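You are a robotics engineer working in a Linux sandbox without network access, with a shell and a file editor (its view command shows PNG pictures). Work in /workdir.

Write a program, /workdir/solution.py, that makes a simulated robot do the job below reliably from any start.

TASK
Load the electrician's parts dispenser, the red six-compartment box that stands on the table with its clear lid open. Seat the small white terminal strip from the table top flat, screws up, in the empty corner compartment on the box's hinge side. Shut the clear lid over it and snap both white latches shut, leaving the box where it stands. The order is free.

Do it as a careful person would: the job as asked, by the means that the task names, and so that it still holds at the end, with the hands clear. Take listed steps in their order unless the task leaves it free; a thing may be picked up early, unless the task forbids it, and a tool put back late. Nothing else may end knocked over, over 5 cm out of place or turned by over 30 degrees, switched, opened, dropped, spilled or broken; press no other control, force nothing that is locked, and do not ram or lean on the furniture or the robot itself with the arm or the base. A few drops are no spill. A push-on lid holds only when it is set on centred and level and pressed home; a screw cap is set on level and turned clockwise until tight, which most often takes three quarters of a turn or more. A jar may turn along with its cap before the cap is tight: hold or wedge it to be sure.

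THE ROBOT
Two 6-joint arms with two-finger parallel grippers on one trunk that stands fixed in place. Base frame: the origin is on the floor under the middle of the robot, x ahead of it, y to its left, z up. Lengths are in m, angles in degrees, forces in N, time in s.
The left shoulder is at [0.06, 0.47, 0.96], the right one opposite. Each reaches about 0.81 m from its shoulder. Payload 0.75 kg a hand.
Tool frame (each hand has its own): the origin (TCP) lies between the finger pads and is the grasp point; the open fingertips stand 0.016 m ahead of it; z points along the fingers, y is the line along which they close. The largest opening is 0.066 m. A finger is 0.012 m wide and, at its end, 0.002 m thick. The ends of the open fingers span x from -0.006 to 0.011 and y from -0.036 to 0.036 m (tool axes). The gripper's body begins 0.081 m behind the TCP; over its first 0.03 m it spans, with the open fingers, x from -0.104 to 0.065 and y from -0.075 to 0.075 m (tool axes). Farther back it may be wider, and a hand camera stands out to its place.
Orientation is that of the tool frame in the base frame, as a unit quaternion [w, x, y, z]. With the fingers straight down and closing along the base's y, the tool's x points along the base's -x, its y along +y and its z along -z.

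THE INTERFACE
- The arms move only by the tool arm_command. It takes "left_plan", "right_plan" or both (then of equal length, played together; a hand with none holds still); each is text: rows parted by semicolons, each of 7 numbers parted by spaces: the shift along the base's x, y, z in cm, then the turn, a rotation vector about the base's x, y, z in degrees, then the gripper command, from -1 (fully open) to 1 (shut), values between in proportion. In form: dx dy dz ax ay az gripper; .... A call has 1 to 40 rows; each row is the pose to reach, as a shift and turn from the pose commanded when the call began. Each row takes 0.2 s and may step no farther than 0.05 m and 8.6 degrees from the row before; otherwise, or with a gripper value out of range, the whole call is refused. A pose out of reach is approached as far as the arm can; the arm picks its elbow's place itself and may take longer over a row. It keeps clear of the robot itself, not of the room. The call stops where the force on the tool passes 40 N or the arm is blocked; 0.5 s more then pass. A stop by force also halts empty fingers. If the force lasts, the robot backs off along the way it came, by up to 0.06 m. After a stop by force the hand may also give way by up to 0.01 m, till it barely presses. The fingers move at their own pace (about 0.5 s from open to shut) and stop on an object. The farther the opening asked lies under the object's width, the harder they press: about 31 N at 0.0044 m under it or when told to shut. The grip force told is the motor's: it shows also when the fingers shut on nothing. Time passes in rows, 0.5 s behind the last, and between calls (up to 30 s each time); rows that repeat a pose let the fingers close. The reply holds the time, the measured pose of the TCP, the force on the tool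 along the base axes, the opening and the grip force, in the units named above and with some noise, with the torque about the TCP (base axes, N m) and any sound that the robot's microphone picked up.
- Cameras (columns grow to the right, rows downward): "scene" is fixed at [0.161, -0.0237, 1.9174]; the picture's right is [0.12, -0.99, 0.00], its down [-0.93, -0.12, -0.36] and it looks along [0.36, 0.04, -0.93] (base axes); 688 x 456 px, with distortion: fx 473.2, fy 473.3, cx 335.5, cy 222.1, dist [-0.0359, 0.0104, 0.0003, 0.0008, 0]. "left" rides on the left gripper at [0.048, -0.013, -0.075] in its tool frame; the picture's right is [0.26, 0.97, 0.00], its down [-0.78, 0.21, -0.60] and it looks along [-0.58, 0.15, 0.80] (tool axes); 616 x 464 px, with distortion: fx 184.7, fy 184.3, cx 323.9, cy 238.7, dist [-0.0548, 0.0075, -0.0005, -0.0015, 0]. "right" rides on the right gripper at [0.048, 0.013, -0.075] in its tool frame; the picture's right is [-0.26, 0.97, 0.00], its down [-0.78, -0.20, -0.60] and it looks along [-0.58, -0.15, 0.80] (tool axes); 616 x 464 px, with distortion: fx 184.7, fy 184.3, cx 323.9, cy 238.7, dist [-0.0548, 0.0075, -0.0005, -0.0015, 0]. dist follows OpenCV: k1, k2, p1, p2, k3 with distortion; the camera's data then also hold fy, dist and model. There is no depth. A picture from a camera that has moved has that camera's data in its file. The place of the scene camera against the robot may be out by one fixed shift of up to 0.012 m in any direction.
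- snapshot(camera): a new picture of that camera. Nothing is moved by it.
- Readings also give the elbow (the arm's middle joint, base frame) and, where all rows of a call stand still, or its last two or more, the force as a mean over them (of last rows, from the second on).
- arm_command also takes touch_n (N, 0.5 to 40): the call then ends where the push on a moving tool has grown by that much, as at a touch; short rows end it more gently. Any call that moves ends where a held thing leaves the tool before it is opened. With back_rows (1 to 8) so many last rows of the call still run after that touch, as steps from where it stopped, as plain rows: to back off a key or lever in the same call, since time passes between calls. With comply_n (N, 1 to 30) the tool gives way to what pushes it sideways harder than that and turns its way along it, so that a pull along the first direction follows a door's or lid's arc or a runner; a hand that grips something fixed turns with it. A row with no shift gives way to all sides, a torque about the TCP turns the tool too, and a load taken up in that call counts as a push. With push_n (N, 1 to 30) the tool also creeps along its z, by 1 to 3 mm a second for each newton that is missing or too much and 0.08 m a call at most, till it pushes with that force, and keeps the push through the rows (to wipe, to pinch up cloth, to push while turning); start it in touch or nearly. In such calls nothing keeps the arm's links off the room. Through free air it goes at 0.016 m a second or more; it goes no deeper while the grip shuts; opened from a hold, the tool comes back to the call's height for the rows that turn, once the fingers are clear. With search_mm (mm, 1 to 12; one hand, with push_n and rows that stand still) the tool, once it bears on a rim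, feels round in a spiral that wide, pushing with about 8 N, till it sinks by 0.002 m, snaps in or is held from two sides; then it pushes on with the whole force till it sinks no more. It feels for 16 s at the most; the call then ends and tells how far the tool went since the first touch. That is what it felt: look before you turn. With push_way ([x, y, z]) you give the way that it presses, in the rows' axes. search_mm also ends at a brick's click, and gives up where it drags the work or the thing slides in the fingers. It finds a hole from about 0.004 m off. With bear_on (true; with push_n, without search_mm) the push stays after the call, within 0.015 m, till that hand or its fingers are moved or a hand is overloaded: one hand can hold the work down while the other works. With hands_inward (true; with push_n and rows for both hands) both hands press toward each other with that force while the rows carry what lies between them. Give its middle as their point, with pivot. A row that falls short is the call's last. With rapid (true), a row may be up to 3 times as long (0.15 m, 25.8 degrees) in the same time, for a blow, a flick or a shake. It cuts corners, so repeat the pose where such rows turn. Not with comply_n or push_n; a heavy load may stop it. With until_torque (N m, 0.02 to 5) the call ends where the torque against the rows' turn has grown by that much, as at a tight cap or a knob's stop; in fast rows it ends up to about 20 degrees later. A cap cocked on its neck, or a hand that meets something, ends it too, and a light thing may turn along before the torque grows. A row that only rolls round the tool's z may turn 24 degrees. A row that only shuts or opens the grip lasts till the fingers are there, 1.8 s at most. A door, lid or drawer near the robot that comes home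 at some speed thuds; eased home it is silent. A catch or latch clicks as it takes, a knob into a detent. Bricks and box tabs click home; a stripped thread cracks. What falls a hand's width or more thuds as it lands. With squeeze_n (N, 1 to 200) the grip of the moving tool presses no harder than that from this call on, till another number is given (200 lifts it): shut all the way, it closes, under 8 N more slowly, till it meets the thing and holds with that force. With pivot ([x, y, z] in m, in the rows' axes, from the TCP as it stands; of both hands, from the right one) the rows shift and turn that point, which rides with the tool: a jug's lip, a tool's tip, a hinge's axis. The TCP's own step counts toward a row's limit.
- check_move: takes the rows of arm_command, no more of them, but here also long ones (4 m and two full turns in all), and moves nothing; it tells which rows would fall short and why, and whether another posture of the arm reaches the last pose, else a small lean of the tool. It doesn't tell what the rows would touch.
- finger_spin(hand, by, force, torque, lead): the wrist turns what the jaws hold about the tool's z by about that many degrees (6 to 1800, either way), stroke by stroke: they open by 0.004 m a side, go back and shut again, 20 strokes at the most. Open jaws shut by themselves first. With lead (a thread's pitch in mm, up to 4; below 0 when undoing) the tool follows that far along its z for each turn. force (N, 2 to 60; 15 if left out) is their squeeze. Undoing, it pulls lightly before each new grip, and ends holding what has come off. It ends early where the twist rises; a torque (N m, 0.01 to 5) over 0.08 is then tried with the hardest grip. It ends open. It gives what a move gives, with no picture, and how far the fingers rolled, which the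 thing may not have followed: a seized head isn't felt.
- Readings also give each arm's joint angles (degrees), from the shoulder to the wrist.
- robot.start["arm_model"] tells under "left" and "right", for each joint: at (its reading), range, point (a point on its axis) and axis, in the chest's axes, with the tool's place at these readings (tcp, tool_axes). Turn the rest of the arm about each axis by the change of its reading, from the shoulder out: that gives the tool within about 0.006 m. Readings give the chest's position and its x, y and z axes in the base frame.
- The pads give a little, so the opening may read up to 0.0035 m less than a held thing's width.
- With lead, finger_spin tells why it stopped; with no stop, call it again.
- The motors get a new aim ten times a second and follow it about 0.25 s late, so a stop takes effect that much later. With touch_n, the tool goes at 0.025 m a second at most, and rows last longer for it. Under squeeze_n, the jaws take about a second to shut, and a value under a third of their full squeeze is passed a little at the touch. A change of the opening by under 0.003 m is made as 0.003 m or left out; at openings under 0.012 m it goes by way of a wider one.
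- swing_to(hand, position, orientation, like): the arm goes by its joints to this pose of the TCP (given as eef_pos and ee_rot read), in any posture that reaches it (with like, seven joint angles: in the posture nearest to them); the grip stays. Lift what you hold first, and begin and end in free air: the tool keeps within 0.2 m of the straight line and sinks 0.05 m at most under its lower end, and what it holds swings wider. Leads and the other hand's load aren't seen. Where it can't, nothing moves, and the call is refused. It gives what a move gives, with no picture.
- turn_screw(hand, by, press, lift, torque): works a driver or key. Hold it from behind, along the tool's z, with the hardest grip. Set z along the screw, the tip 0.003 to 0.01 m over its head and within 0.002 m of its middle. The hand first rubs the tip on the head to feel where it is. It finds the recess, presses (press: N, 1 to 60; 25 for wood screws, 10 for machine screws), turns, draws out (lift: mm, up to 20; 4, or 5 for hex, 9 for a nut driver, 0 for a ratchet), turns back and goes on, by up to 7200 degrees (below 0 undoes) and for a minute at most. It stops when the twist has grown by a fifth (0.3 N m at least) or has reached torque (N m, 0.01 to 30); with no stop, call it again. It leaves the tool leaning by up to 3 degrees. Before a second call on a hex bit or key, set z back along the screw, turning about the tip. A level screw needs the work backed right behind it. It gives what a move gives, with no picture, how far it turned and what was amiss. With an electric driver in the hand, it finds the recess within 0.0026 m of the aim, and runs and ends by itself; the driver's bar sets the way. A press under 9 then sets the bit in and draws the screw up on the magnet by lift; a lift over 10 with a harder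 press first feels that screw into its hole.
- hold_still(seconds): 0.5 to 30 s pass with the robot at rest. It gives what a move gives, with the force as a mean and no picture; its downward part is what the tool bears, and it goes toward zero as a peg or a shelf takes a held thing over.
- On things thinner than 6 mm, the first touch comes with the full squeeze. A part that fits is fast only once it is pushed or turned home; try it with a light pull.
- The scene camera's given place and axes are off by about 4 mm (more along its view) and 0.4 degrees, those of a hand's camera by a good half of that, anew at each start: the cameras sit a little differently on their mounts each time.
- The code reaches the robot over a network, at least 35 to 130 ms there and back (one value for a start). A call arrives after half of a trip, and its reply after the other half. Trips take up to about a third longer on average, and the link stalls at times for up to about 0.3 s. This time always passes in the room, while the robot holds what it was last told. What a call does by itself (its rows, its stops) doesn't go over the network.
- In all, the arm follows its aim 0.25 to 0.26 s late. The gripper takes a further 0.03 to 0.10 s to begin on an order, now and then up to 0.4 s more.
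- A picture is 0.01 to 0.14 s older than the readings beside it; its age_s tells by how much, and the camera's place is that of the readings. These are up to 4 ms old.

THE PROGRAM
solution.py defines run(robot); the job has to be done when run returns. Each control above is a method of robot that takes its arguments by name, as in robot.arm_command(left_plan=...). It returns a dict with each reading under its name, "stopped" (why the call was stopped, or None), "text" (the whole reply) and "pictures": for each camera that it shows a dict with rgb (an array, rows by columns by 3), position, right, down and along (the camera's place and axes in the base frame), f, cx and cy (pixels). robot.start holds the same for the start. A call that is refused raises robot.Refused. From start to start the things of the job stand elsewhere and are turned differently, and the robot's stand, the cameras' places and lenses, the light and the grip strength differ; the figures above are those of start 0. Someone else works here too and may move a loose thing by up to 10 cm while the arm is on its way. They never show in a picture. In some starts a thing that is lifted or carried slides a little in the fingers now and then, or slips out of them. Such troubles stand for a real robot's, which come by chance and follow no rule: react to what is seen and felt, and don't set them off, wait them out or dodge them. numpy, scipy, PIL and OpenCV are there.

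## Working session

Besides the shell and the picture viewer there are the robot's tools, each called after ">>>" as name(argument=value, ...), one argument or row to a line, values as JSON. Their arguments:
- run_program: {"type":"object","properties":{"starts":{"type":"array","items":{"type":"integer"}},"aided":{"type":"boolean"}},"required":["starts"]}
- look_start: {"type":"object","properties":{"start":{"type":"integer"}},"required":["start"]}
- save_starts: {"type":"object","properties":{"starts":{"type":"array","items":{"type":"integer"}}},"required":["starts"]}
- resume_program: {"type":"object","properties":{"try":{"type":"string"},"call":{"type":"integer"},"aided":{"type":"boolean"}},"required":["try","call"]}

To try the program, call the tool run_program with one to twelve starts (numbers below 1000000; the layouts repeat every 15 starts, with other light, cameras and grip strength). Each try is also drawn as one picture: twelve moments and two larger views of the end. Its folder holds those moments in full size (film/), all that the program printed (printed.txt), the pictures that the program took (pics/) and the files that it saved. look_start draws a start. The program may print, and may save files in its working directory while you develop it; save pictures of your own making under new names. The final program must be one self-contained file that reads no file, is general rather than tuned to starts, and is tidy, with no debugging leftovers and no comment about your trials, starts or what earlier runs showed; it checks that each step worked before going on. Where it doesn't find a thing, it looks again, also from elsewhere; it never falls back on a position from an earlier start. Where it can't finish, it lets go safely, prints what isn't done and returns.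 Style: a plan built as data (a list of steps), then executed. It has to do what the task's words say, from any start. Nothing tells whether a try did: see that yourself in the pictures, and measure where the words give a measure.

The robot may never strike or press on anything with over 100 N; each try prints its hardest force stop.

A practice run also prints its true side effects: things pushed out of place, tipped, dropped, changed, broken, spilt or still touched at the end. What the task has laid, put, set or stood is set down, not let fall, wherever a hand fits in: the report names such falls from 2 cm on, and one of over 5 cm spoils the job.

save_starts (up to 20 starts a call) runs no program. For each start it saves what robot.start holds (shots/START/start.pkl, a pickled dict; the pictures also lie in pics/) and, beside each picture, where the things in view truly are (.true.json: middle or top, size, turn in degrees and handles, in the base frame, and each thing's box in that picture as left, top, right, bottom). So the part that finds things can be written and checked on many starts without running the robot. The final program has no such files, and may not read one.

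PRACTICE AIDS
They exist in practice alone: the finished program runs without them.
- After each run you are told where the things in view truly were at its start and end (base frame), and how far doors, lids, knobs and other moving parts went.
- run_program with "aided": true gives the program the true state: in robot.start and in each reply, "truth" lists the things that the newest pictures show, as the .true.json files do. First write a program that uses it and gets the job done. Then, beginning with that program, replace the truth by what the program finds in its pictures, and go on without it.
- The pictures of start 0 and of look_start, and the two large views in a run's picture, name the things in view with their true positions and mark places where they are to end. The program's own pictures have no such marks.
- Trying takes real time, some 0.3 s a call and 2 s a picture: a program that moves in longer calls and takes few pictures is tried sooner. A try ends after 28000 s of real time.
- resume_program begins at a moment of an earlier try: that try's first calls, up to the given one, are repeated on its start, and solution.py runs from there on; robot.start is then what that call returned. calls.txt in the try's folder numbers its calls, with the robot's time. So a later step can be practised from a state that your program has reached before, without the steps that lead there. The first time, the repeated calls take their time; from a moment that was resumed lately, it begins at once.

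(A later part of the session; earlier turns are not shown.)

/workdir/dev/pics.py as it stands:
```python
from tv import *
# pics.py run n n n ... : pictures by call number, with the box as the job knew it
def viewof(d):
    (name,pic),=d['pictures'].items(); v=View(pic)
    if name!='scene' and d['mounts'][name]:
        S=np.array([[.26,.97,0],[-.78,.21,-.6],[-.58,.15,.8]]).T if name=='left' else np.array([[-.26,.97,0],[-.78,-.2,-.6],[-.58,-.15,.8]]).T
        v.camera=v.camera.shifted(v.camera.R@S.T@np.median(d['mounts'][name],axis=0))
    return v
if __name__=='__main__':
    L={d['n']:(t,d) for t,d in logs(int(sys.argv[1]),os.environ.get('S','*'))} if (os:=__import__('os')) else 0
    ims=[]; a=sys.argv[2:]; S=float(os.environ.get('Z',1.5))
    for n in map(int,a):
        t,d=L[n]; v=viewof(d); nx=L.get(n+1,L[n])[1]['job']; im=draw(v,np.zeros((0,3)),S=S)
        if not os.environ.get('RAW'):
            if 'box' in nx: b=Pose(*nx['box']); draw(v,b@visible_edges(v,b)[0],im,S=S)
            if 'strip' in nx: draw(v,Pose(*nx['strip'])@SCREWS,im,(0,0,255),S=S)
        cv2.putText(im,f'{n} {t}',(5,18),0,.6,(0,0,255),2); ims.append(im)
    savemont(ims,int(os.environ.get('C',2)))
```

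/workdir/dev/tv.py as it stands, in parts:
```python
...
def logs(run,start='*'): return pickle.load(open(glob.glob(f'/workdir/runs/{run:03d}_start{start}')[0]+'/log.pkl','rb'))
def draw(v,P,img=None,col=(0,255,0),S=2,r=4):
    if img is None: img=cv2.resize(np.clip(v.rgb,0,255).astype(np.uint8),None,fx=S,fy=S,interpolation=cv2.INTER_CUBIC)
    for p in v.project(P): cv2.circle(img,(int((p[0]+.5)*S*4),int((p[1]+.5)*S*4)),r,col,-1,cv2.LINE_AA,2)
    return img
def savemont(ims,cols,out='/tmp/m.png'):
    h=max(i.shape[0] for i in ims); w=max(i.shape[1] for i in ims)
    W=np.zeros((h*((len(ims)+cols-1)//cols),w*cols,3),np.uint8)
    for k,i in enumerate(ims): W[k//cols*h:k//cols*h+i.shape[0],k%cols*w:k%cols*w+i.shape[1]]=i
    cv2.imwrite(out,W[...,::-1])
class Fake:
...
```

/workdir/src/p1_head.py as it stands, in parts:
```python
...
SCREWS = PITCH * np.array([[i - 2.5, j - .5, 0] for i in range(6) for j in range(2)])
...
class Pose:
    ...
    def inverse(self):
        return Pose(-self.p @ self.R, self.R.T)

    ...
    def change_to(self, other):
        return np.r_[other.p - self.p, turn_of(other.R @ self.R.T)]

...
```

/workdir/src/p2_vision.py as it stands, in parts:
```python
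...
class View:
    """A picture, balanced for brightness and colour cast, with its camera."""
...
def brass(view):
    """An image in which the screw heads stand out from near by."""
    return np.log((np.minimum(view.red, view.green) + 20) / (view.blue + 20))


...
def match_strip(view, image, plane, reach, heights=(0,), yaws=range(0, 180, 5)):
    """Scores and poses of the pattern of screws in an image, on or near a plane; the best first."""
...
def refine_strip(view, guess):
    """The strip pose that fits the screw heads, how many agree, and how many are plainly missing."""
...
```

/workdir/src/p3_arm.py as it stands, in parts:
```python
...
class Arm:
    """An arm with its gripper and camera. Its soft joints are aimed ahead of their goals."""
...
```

```bash
cd /workdir; sed -n '/^5[0-9] seat/,/^80 /p' runs/017_start1/printed.txt | cut -c1-230 | sed 's/seat_strip>//'; cd dev; grep -n "snap" ../runs/017_start1/calls.txt | tail -14 | cut -c1-60 | tr '\n' ';'
```

```text
54 follow l 81.3 [0.6212 0.1076 0.9811] w 0.0168 30.2 Fz -6.5    | box [0.586 0.173 0.929] [0.  5.9 0. ] ang 91.9,45.5,45.3 strip [0.615 0.118 0.971] inbox [ 25. -55.  45.] y-39.0 t10
         miss [-0.8  0.9 -0.9  0.5 -0.   0.4] q [ 32.  51.  29.   4.  69. 171.]
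      track_box (([-1.,-1.2,0.7,-0.3,-0.6,0.8]),([95,18]),([3.3,4.,0.6])) 0.5s
      track_strip None 0.2s
56 follow l 83.4 [0.632  0.0981 0.9609] w 0.0168 29.7 Fz -4.3    | box [0.586 0.173 0.929] [0.  5.9 0. ] ang 91.9,45.5,45.3 strip [0.625 0.108 0.951] inbox [ 37. -65.  26.] y-38.0 t11
         miss [ 0.4  0.3 -1.2  0.1 -0.1  0.1] q [ 32.  58.  20.   4.  71. 172.]
      track_box (([-0.9,-1.6,0.,-0.,-0.2,0.]),([97,15]),([3.3,3.9,0.6])) 0.5s
      track_strip None 0.3s
58 follow l 85.5 [0.6313 0.0972 0.952 ] w 0.0168 29.8 Fz 0.8    | box [0.586 0.173 0.929] [0.  5.9 0. ] ang 91.9,45.5,45.3 strip [0.625 0.107 0.943] inbox [ 37. -66.  18.] y-38.0 t10
         miss [ 1.2  0.5 -0.2 -0.1 -0.1 -0.1] q [ 32.  59.  20.   4.  71. 172.]
      track_box (([-0.3,-0.5,-0.1,0.1,0.,-0.1]),([101,10]),([3.4,3.9,0.6])) 0.4s
      track_strip None 0.2s
60 follow l 87.5 [0.6308 0.0973 0.945 ] w 0.0168 29.8 Fz 2.2    | box [0.586 0.173 0.929] [0.  5.9 0. ] ang 91.9,45.5,45.3 strip [0.624 0.108 0.936] inbox [ 37. -65.  11.] y-38.0 t10
         miss [ 1.6  0.7  1.1 -0.3 -0.2  0.1] q [ 32.  57.  25.   4.  68. 172.]
      track_box (([-0.5,-0.4,0.2,0.1,-0.,-0.2]),([99,11]),([3.5,3.9,0.4])) 0.5s
      track_strip None 0.3s
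62 lower>follow l 89.2 [0.6276 0.0952 0.9355] w 0.0168 30.1 Fz 1.3    | box [0.586 0.173 0.929] [0.  5.9 0. ] ang 91.9,45.5,45.3 strip [0.621 0.106 0.926] inbox [ 35. -67.   1.] y-38.0 t10
         miss [-0.2 -1.3 -0.6 -0.2  0.1 -0.1] q [ 32.  56.  29.   4.  65. 172.]
63 lower>follow l 90.0 [0.6268 0.0958 0.932 ] w 0.0168 30.4 Fz 1.6    | box [0.586 0.173 0.929] [0.  5.9 0. ] ang 91.9,45.5,45.3 strip [0.62  0.106 0.923] inbox [ 34. -67.  -2.] y-38.0 t10
         miss [-0.7 -0.9 -0.1 -0.1  0.1  0.1] q [ 32.  55.  31.   4.  64. 172.]
64 lower>follow l 90.8 [0.6282 0.0981 0.9276] w 0.0168 30.5 Fz 1.8    | box [0.586 0.173 0.929] [0.  5.9 0. ] ang 91.9,45.5,45.3 strip [0.622 0.109 0.918] inbox [ 37. -64.  -7.] y-38.0 t10
         miss [ 0.9  1.1 -0.5 -0.1 -0.2 -0. ] q [ 32.  54.  33.   4.  62. 171.]
65 lower>follow l 91.5 [0.6251 0.0956 0.9206] w 0.0168 29.9 Fz 0.9    | box [0.586 0.173 0.929] [0.  5.9 0. ] ang 91.9,45.5,45.3 strip [0.619 0.106 0.911] inbox [ 35. -67. -14.] y-38.0 t10
         miss [-1.9 -1.6 -3.6  0.2 -0.  -0.1] q [ 33.  54.  35.   4.  61. 172.]
66 lower>follow l 92.3 [0.629  0.0963 0.9244] w 0.0168 29.9 Fz -1.0    | box [0.586 0.174 0.929] [-0.   5.9  0.5] ang 91.9,45.5,45.3 strip [0.623 0.107 0.915] inbox [ 37. -67. -10.] y-38.0 t11
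         miss [ 2.3 -1.1  4.2 -0.5 -0.6  0.3] q [ 32.  54.  34.   4.  61. 172.]
67 lower>follow l 93.1 [0.6267 0.0982 0.9151] w 0.0168 30.0 Fz 0.3    | box [0.587 0.174 0.929] [-0.   5.9  0.9] ang 91.9,45.5,45.3 strip [0.621 0.109 0.906] inbox [ 35. -66. -19.] y-38.0 t10
         miss [ 0.2  0.5 -1.1 -0.2  0.   0.3] q [ 32.  54.  37.   4.  60. 172.]
68 lower>follow l 93.9 [0.6265 0.0986 0.9112] w 0.0168 31.1 Fz 0.8    | box [0.587 0.174 0.929] [-0.   5.9  0.9] ang 91.9,45.5,45.3 strip [0.621 0.109 0.902] inbox [ 36. -66. -23.] y-38.0 t10
         miss [ 0.3  0.7 -1.  -0.2 -0.1  0.3] q [ 32.  53.  38.   4.  58. 172.]
69 lower>follow l 94.9 [0.6264 0.0974 0.9103] w 0.0168 29.8 Fz 2.0    | box [0.586 0.173 0.929] [0.4 4.9 0.9] ang 91.9,45.5,45.3 strip [0.62  0.108 0.901] inbox [ 35. -66. -24.] y-38.0 t10
         miss [ 0.5 -0.8  2.1  0.   0.  -0. ] q [ 32.  54.  37.   4.  59. 171.]
70 lower>follow l 95.6 [0.6263 0.0965 0.9105] w 0.0168 29.8 Fz 2.0    | box [0.586 0.174 0.928] [-0.   5.5  0.5] ang 91.9,45.5,45.3 strip [0.621 0.107 0.901] inbox [ 37. -67. -24.] y-38.0 t10
         miss [ 0.6 -1.9  6.3 -0.4 -0.7 -0.2] q [ 32.  53.  39.   4.  57. 171.]
      track_box (([-0.6,-2.4,-0.1,0.3,-0.4,-0.2]),([76,6]),([3.8,3.5,0.1])) 0.4s
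      track_strip (([-0.6,0.4,-2.,-1.5,-2.4,0.3]),([12,0]),'inbox',([36.5,-67.1,-23.2])) 0.3s
72 follow l 97.3 [0.626  0.0965 0.9106] w 0.0168 29.8 Fz 1.5    | box [0.586 0.174 0.928] [-0.   5.5  0.5] ang 92.0,45.5,45.3 strip [0.62  0.107 0.901] inbox [ 36. -67. -24.] y-38.0 t10
         miss [-1.6  0.9 -0.1 -0.  -0.1 -0. ] q [ 32.  53.  39.   4.  57. 171.]
73 grip l 98.9 [0.6249 0.0956 0.9117] w 0.0248 0.1 Fz -5.5    | box [0.587 0.175 0.928] [-0.   5.5  0.5] ang 92.0,45.5,45.3 strip [0.621 0.107 0.895] inbox [ 36. -68. -30.] y-40.0 t6
75 follow l 101.2 [0.5983 0.1189 0.9732] w 0.0248 0.1 Fz 1.9   
         miss [-0.2  1.4  0.9  0.   0.3  0.4] q [ 32.  41.  50.   4.  59. 171.]
      track_box (([3.4,5.4,-0.6,-0.3,0.2,-0.]),([143,11]),([3.5,3.7,0.1])) 0.5s
77 shut_lid>grip l 103.5 [0.5974 0.1198 0.9731] w 0.0439 0.1 Fz -1.3   
78 shut_lid>travel>swing l 105.3 [0.2857 0.3283 1.169 ] w 0.0439 0.0 Fz 7.5   
79 shut_lid>travel>swing l 107.0 [0.3223 0.4787 1.1697] w 0.0439 0.0 Fz 2.8   
80 shut_lid>travel>swing l 109.0 [0.6391 0.3253 1.0859] w 0.0439 0.1 Fz -4.3   
55:55 81.4 s snapshot;57:57 83.5 s snapshot;59:59 85.6 s snapshot;61:61 87.5 s snapshot;71:71 95.7 s snapshot;74:74 99.0 s snapshot;76:76 101.3 s snapshot;81:81 109.1 s snapshot;83:83 110.8 s snapshot;85:85 112.5 s snapshot;88:88 115.8 s snapshot;90:90 118.3 s snapshot;92:92 120.8 s snapshot;94:94 123.3 s snapshot;
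```

```bash
cd /workdir/dev; Z=1.1 C=3 python3 pics.py 17 61 71 76 85 90 94
```

```text
(no output)
```

View /tmp/m.png

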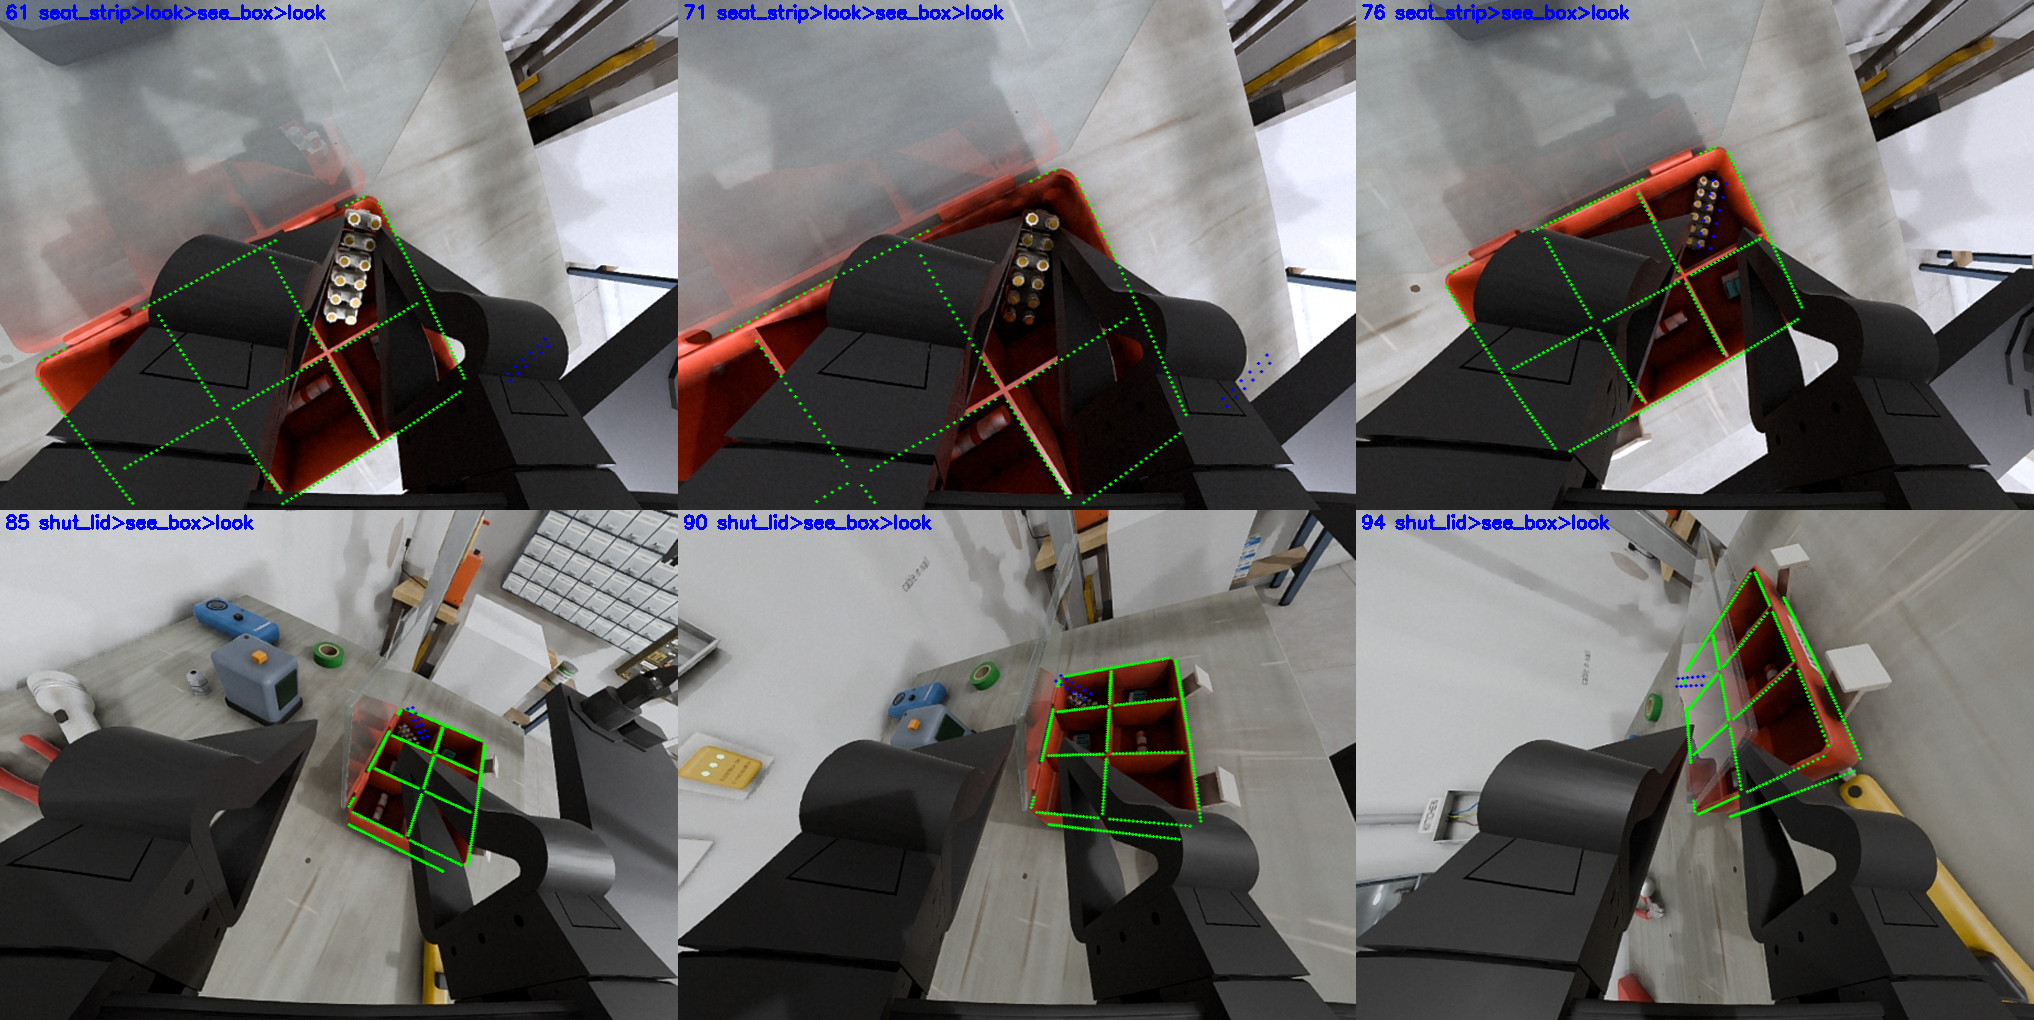

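```bash
cd /workdir/dev; cat > t13.py <<'E'
from pics import *
L={d['n']:(t,d) for t,d in logs(17)}; A=Arm(Fake(1),'left'); ims=[]
for n in(55,61,71,76):
    d=L[n][1]; v=viewof(d); tool=View(d['pictures']['left']).camera@A.camera.inverse(); g=tool@Pose(*d['job']['hold']) if n<76 else Pose(*d['job']['strip'])
    f=refine_strip(v,g); print(n,f[1:],(g.change_to(f.pose)*[1e3,1e3,1e3,1,1,1]).round(1))
    for sc,p in match_strip(v,brass(v),g,.01,np.arange(-.024,.025,.008),(0,))[:4]: print('   ',round(sc,2),((g.inverse()@p.p)*1e3).round(),refine_strip(v,p)[1:])
    im=draw(v,g@SCREWS,S=4); b=cv2.resize(np.clip(100+brass(v)*200,0,255).astype(np.uint8),None,fx=4,fy=4,interpolation=cv2.INTER_CUBIC)
    sl=np.s_[600:1250,1100:1550]; ims+=[im[sl],np.dstack([b[sl]]*3)]
savemont(ims,4)
E
python3 t13.py
```

```text
55 (np.int64(10), np.int64(2)) [-0.5  0.4 -1.9 -2.7 -3.   0.1]
    0.56 [-8.  2. -8.] (np.int64(9), np.int64(3))
    0.49 [-9.  0.  0.] (np.int64(9), np.int64(3))
    0.44 [-6. 45. 16.] (np.int64(3), np.int64(7))
    0.42 [-29.   3. -16.] (np.int64(6), np.int64(6))
61 (np.int64(10), np.int64(2)) [-0.5  0.4 -2.1 -1.9 -3.1  0.2]
    0.62 [-8.  1. -8.] (np.int64(9), np.int64(3))
    0.52 [-9.  0.  0.] (np.int64(9), np.int64(3))
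    0.49 [ -7.   2. -16.] (np.int64(9), np.int64(3))
    0.46 [-39.   3. -24.] (np.int64(1), np.int64(11))
71 (np.int64(12), np.int64(0)) [-0.6  0.4 -2.  -1.5 -2.3  0.3]
    0.74 [ 2.  1. -8.] (np.int64(12), np.int64(0))
    0.74 [0. 0. 0.] (np.int64(12), np.int64(0))
    0.62 [ 39.   3. -24.] (np.int64(6), np.int64(4))
    0.5 [ 15.   2. -16.] (np.int64(10), np.int64(0))
76 (np.int64(5), np.int64(7)) [-0.7 -3.8 -9.4  1.   2.1  0.1]
    0.7 [ -0.  -6. -16.] (np.int64(12), np.int64(0))
    0.68 [  0.  -6. -24.] (np.int64(12), np.int64(0))
    0.64 [ 9. -6. -8.] (np.int64(10), np.int64(1))
    0.61 [ 9. -8. -0.] (np.int64(10), np.int64(1))
```

View /tmp/m.png

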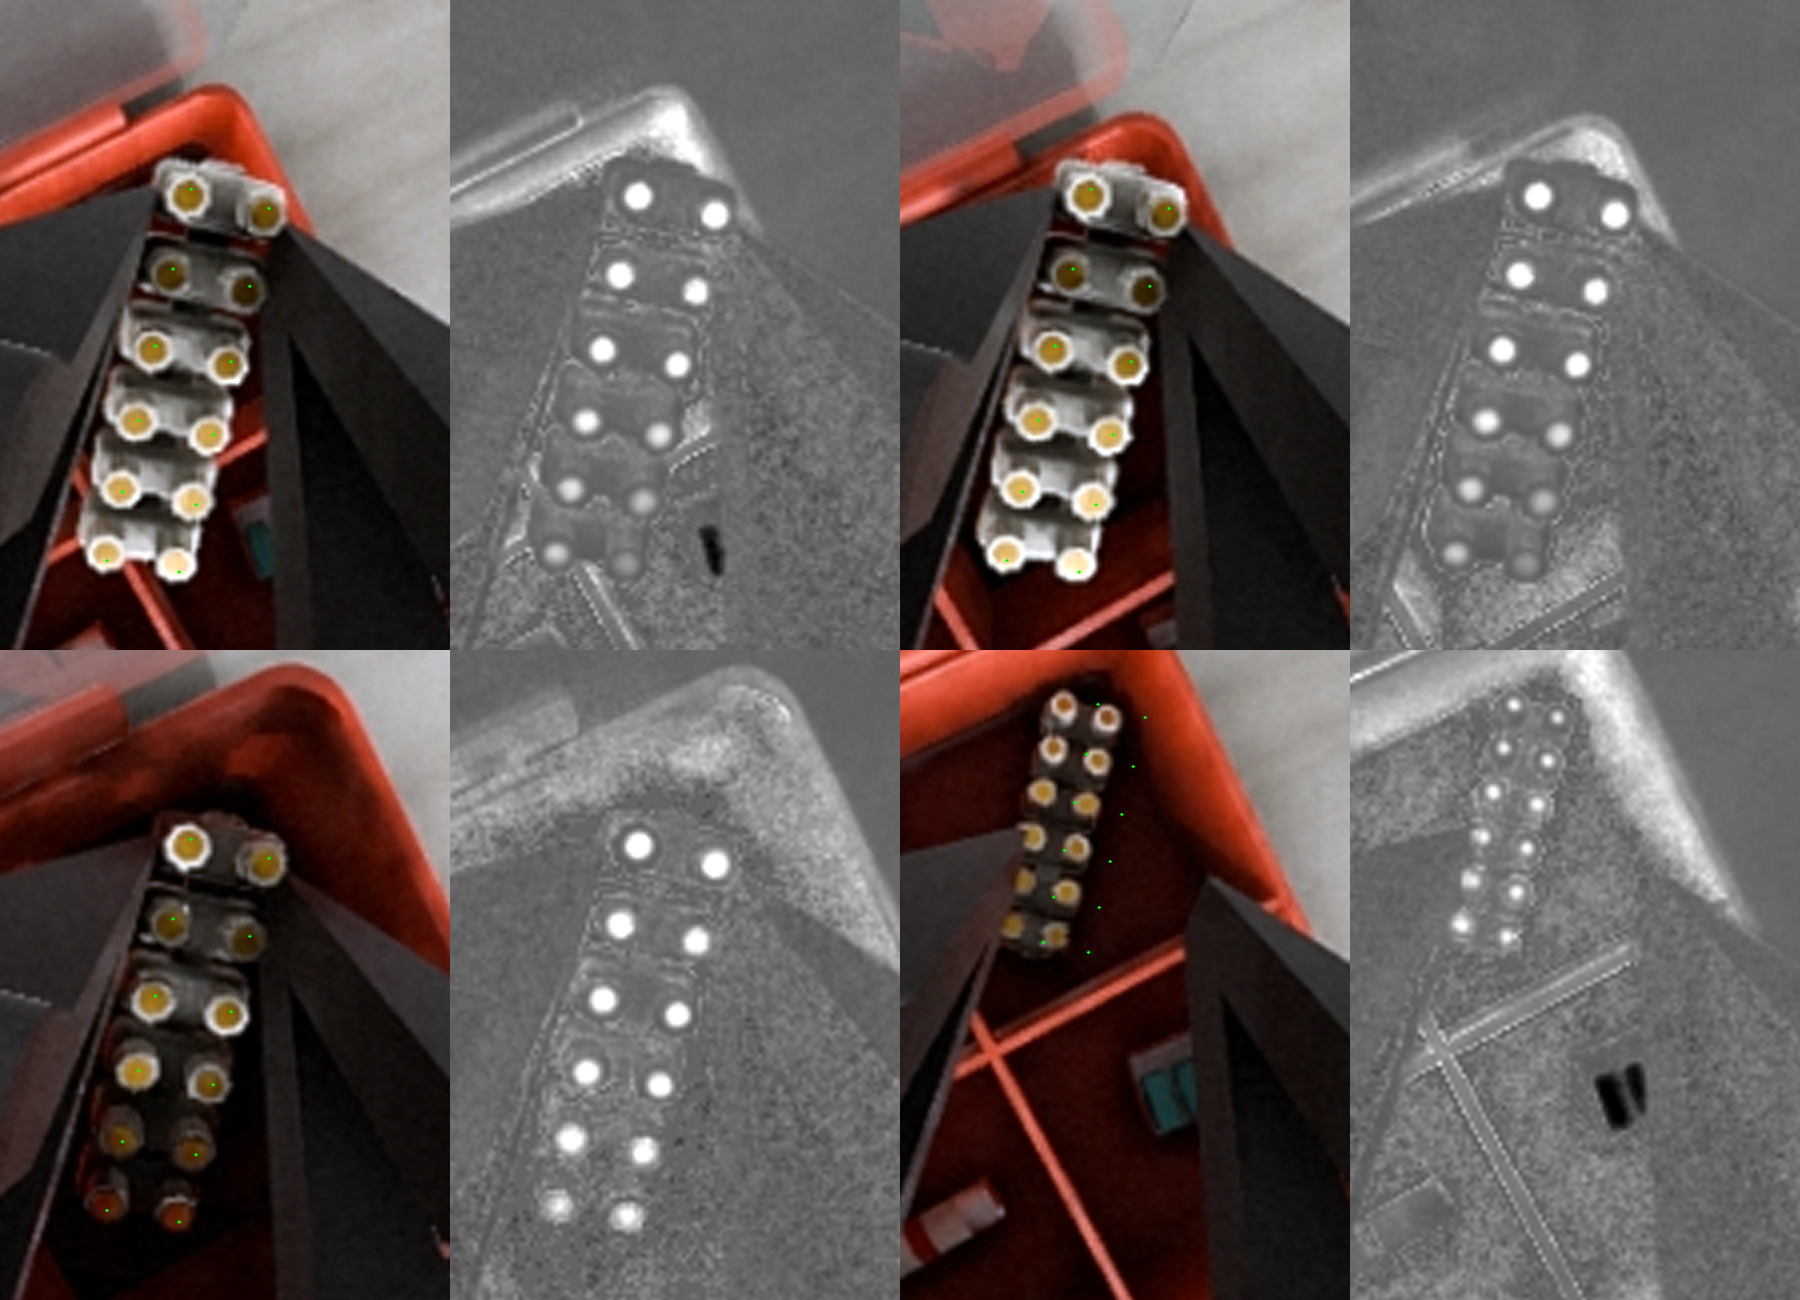

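```bash
cd /workdir; ls; ls src dev runs; wc -l src/*; cat src/p1_head.py
```

```text
crop.py
dev
mont.py
pics
runs
shots
solution.py
src
start0
summ.py
dev:
an1.py
an10.py
an11.py
an12.py
an13.py
an2.py
an3.py
an4.py
an5.py
an6.py
an7.py
an8.py
an9.py
base.py
boxfit.py
build.sh
ctl.py
e1.py
e10.py
e11.py
e2.py
e3.py
e4.py
e5.py
e6.py
e7.py
e8.py
e9.py
fing.py
lay.py
mk.sh
pics.py
t1.py
t10.py
t11.py
t12.py
t13.py
t2.py
t3.py
t4.py
t5.py
t6.py
t7.py
t8.py
t9.py
tv.py
vis.py
wrap.py

runs:
002_start0
003_start0
004_start0
005_start0
006_start0
007_start0
008_start0
009_start0
010_start0
011_start0
012_start0
013_start0
016_start1
017_start1

src:
p1_head.py
p2_vision.py
p3_arm.py
p4_grasp.py
p5_job.py
  130 src/p1_head.py
  336 src/p2_vision.py
  157 src/p3_arm.py
  126 src/p4_grasp.py
  226 src/p5_job.py
  975 total
"""Load the parts dispenser: seat the terminal strip, shut the lid and snap both latches.

The scene camera tells roughly where things are. Every contact is then aimed with a hand
camera, from the posture in which it is made, because the arms' readings are only approximate.
Lengths are in m, angles in degrees, forces in N.
"""
import itertools
from collections import namedtuple

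import cv2
import numpy as np
from scipy.ndimage import gaussian_filter, map_coordinates
from scipy.optimize import least_squares
from scipy.spatial.transform import Rotation

# The box. Origin in the middle of the rim, x toward the hinge, z up.
BOX_X, BOX_Y, BOX_HEIGHT = .07, .1, .04
WALL, DIVIDER, DIVIDER_Y = .0027, .0013, .0326
CELL_X, CELL_Y, CELL_HALF, FLOOR = .0343, .0656, .032, -.038
HINGE, LID_LENGTH, LID_TOP = np.array([.071, 0, .0015]), .145, .005
LATCH_X, LATCH_Y, LATCH_Z = -.0705, .062, -.018
PLATE_RADIUS, PLATE_LIP = .027, .007

# The strip. Origin in the middle of its screw heads, x along it, z up.
STRIP_LENGTH, STRIP_WIDTH, STRIP_HEIGHT = .06, .018, .015
PITCH = .01
SCREWS = PITCH * np.array([[i - 2.5, j - .5, 0] for i in range(6) for j in range(2)])

# The gripper, in the tool frame.
FULL_OPENING = .066
TIP = np.array([.0024, 0, .016])
TIP_CORNER = np.array([-.0022, 0, .016])

UP = np.array([0., 0., 1.])


class Trouble(Exception):
    """A step did not work; it may be tried again."""


# ---------------------------------------------------------------- geometry

def norm(v):
    return float(np.linalg.norm(v))


def unit(v):
    return np.asarray(v, float) / norm(v)


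def turn(vector):
    return Rotation.from_rotvec(np.radians(vector)).as_matrix()


def turn_of(R):
    return np.degrees(Rotation.from_matrix(R).as_rotvec())


def about(axis, angle):
    """Rotation about the x, y or z axis."""
    i, j = {'x': (1, 2), 'y': (2, 0), 'z': (0, 1)}[axis]
    R = np.eye(3)
    R[i, i] = R[j, j] = np.cos(np.radians(angle))
    R[j, i] = np.sin(np.radians(angle))
    R[i, j] = -R[j, i]
    return R


def heading(v):
    return float(np.degrees(np.arctan2(v[1], v[0])))


def wrap(angle):
    return (angle + 180) % 360 - 180


def angle_between(a, b):
    return float(np.degrees(np.arccos(np.clip(unit(a) @ unit(b), -1, 1))))


def corner(a, b, c):
    """The angle of a triangle between its sides a and b."""
    return float(np.degrees(np.arccos(np.clip((a * a + b * b - c * c) / (2 * a * b), -1, 1))))


def leaning(azimuth, tilt):
    """Tool orientation with the fingertips leaning toward an azimuth and the camera ahead."""
    return about('z', azimuth) @ about('y', -tilt) @ about('x', 180)


class Pose:
    def __init__(self, p=(0, 0, 0), R=np.eye(3)):
        self.p, self.R = np.array(p, float), R

    def __matmul__(self, other):
        if isinstance(other, Pose):
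            return Pose(self @ other.p, self.R @ other.R)
        return self.p + np.asarray(other, float) @ self.R.T

    def inverse(self):
        return Pose(-self.p @ self.R, self.R.T)

    def shifted(self, shift):
        return Pose(self.p + shift, self.R)

    def backed(self, distance):
        return self.shifted(-distance * self.R[:, 2])

    def nudged(self, change):
        return Pose(self.p + change[:3], turn(change[3:]) @ self.R)

    def change_to(self, other):
        return np.r_[other.p - self.p, turn_of(other.R @ self.R.T)]

    def steps_to(self, other, step, turn_step):
        change = self.change_to(other)
        count = int(max(norm(change[:3]) / step, norm(change[3:]) / turn_step)) + 1
        return [self.nudged(change * k / count) for k in range(1, count + 1)]


def route(corners, step):
    """Poses in short steps along straight ways through some poses."""
    return corners[:1] + [pose for a, b in zip(corners, corners[1:]) for pose in a.steps_to(b, step, 5)]


def tool_at(point, R, part=TIP):
    """The tool pose that brings a part of the gripper to a point."""
    return Pose(point - R @ part, R)
```

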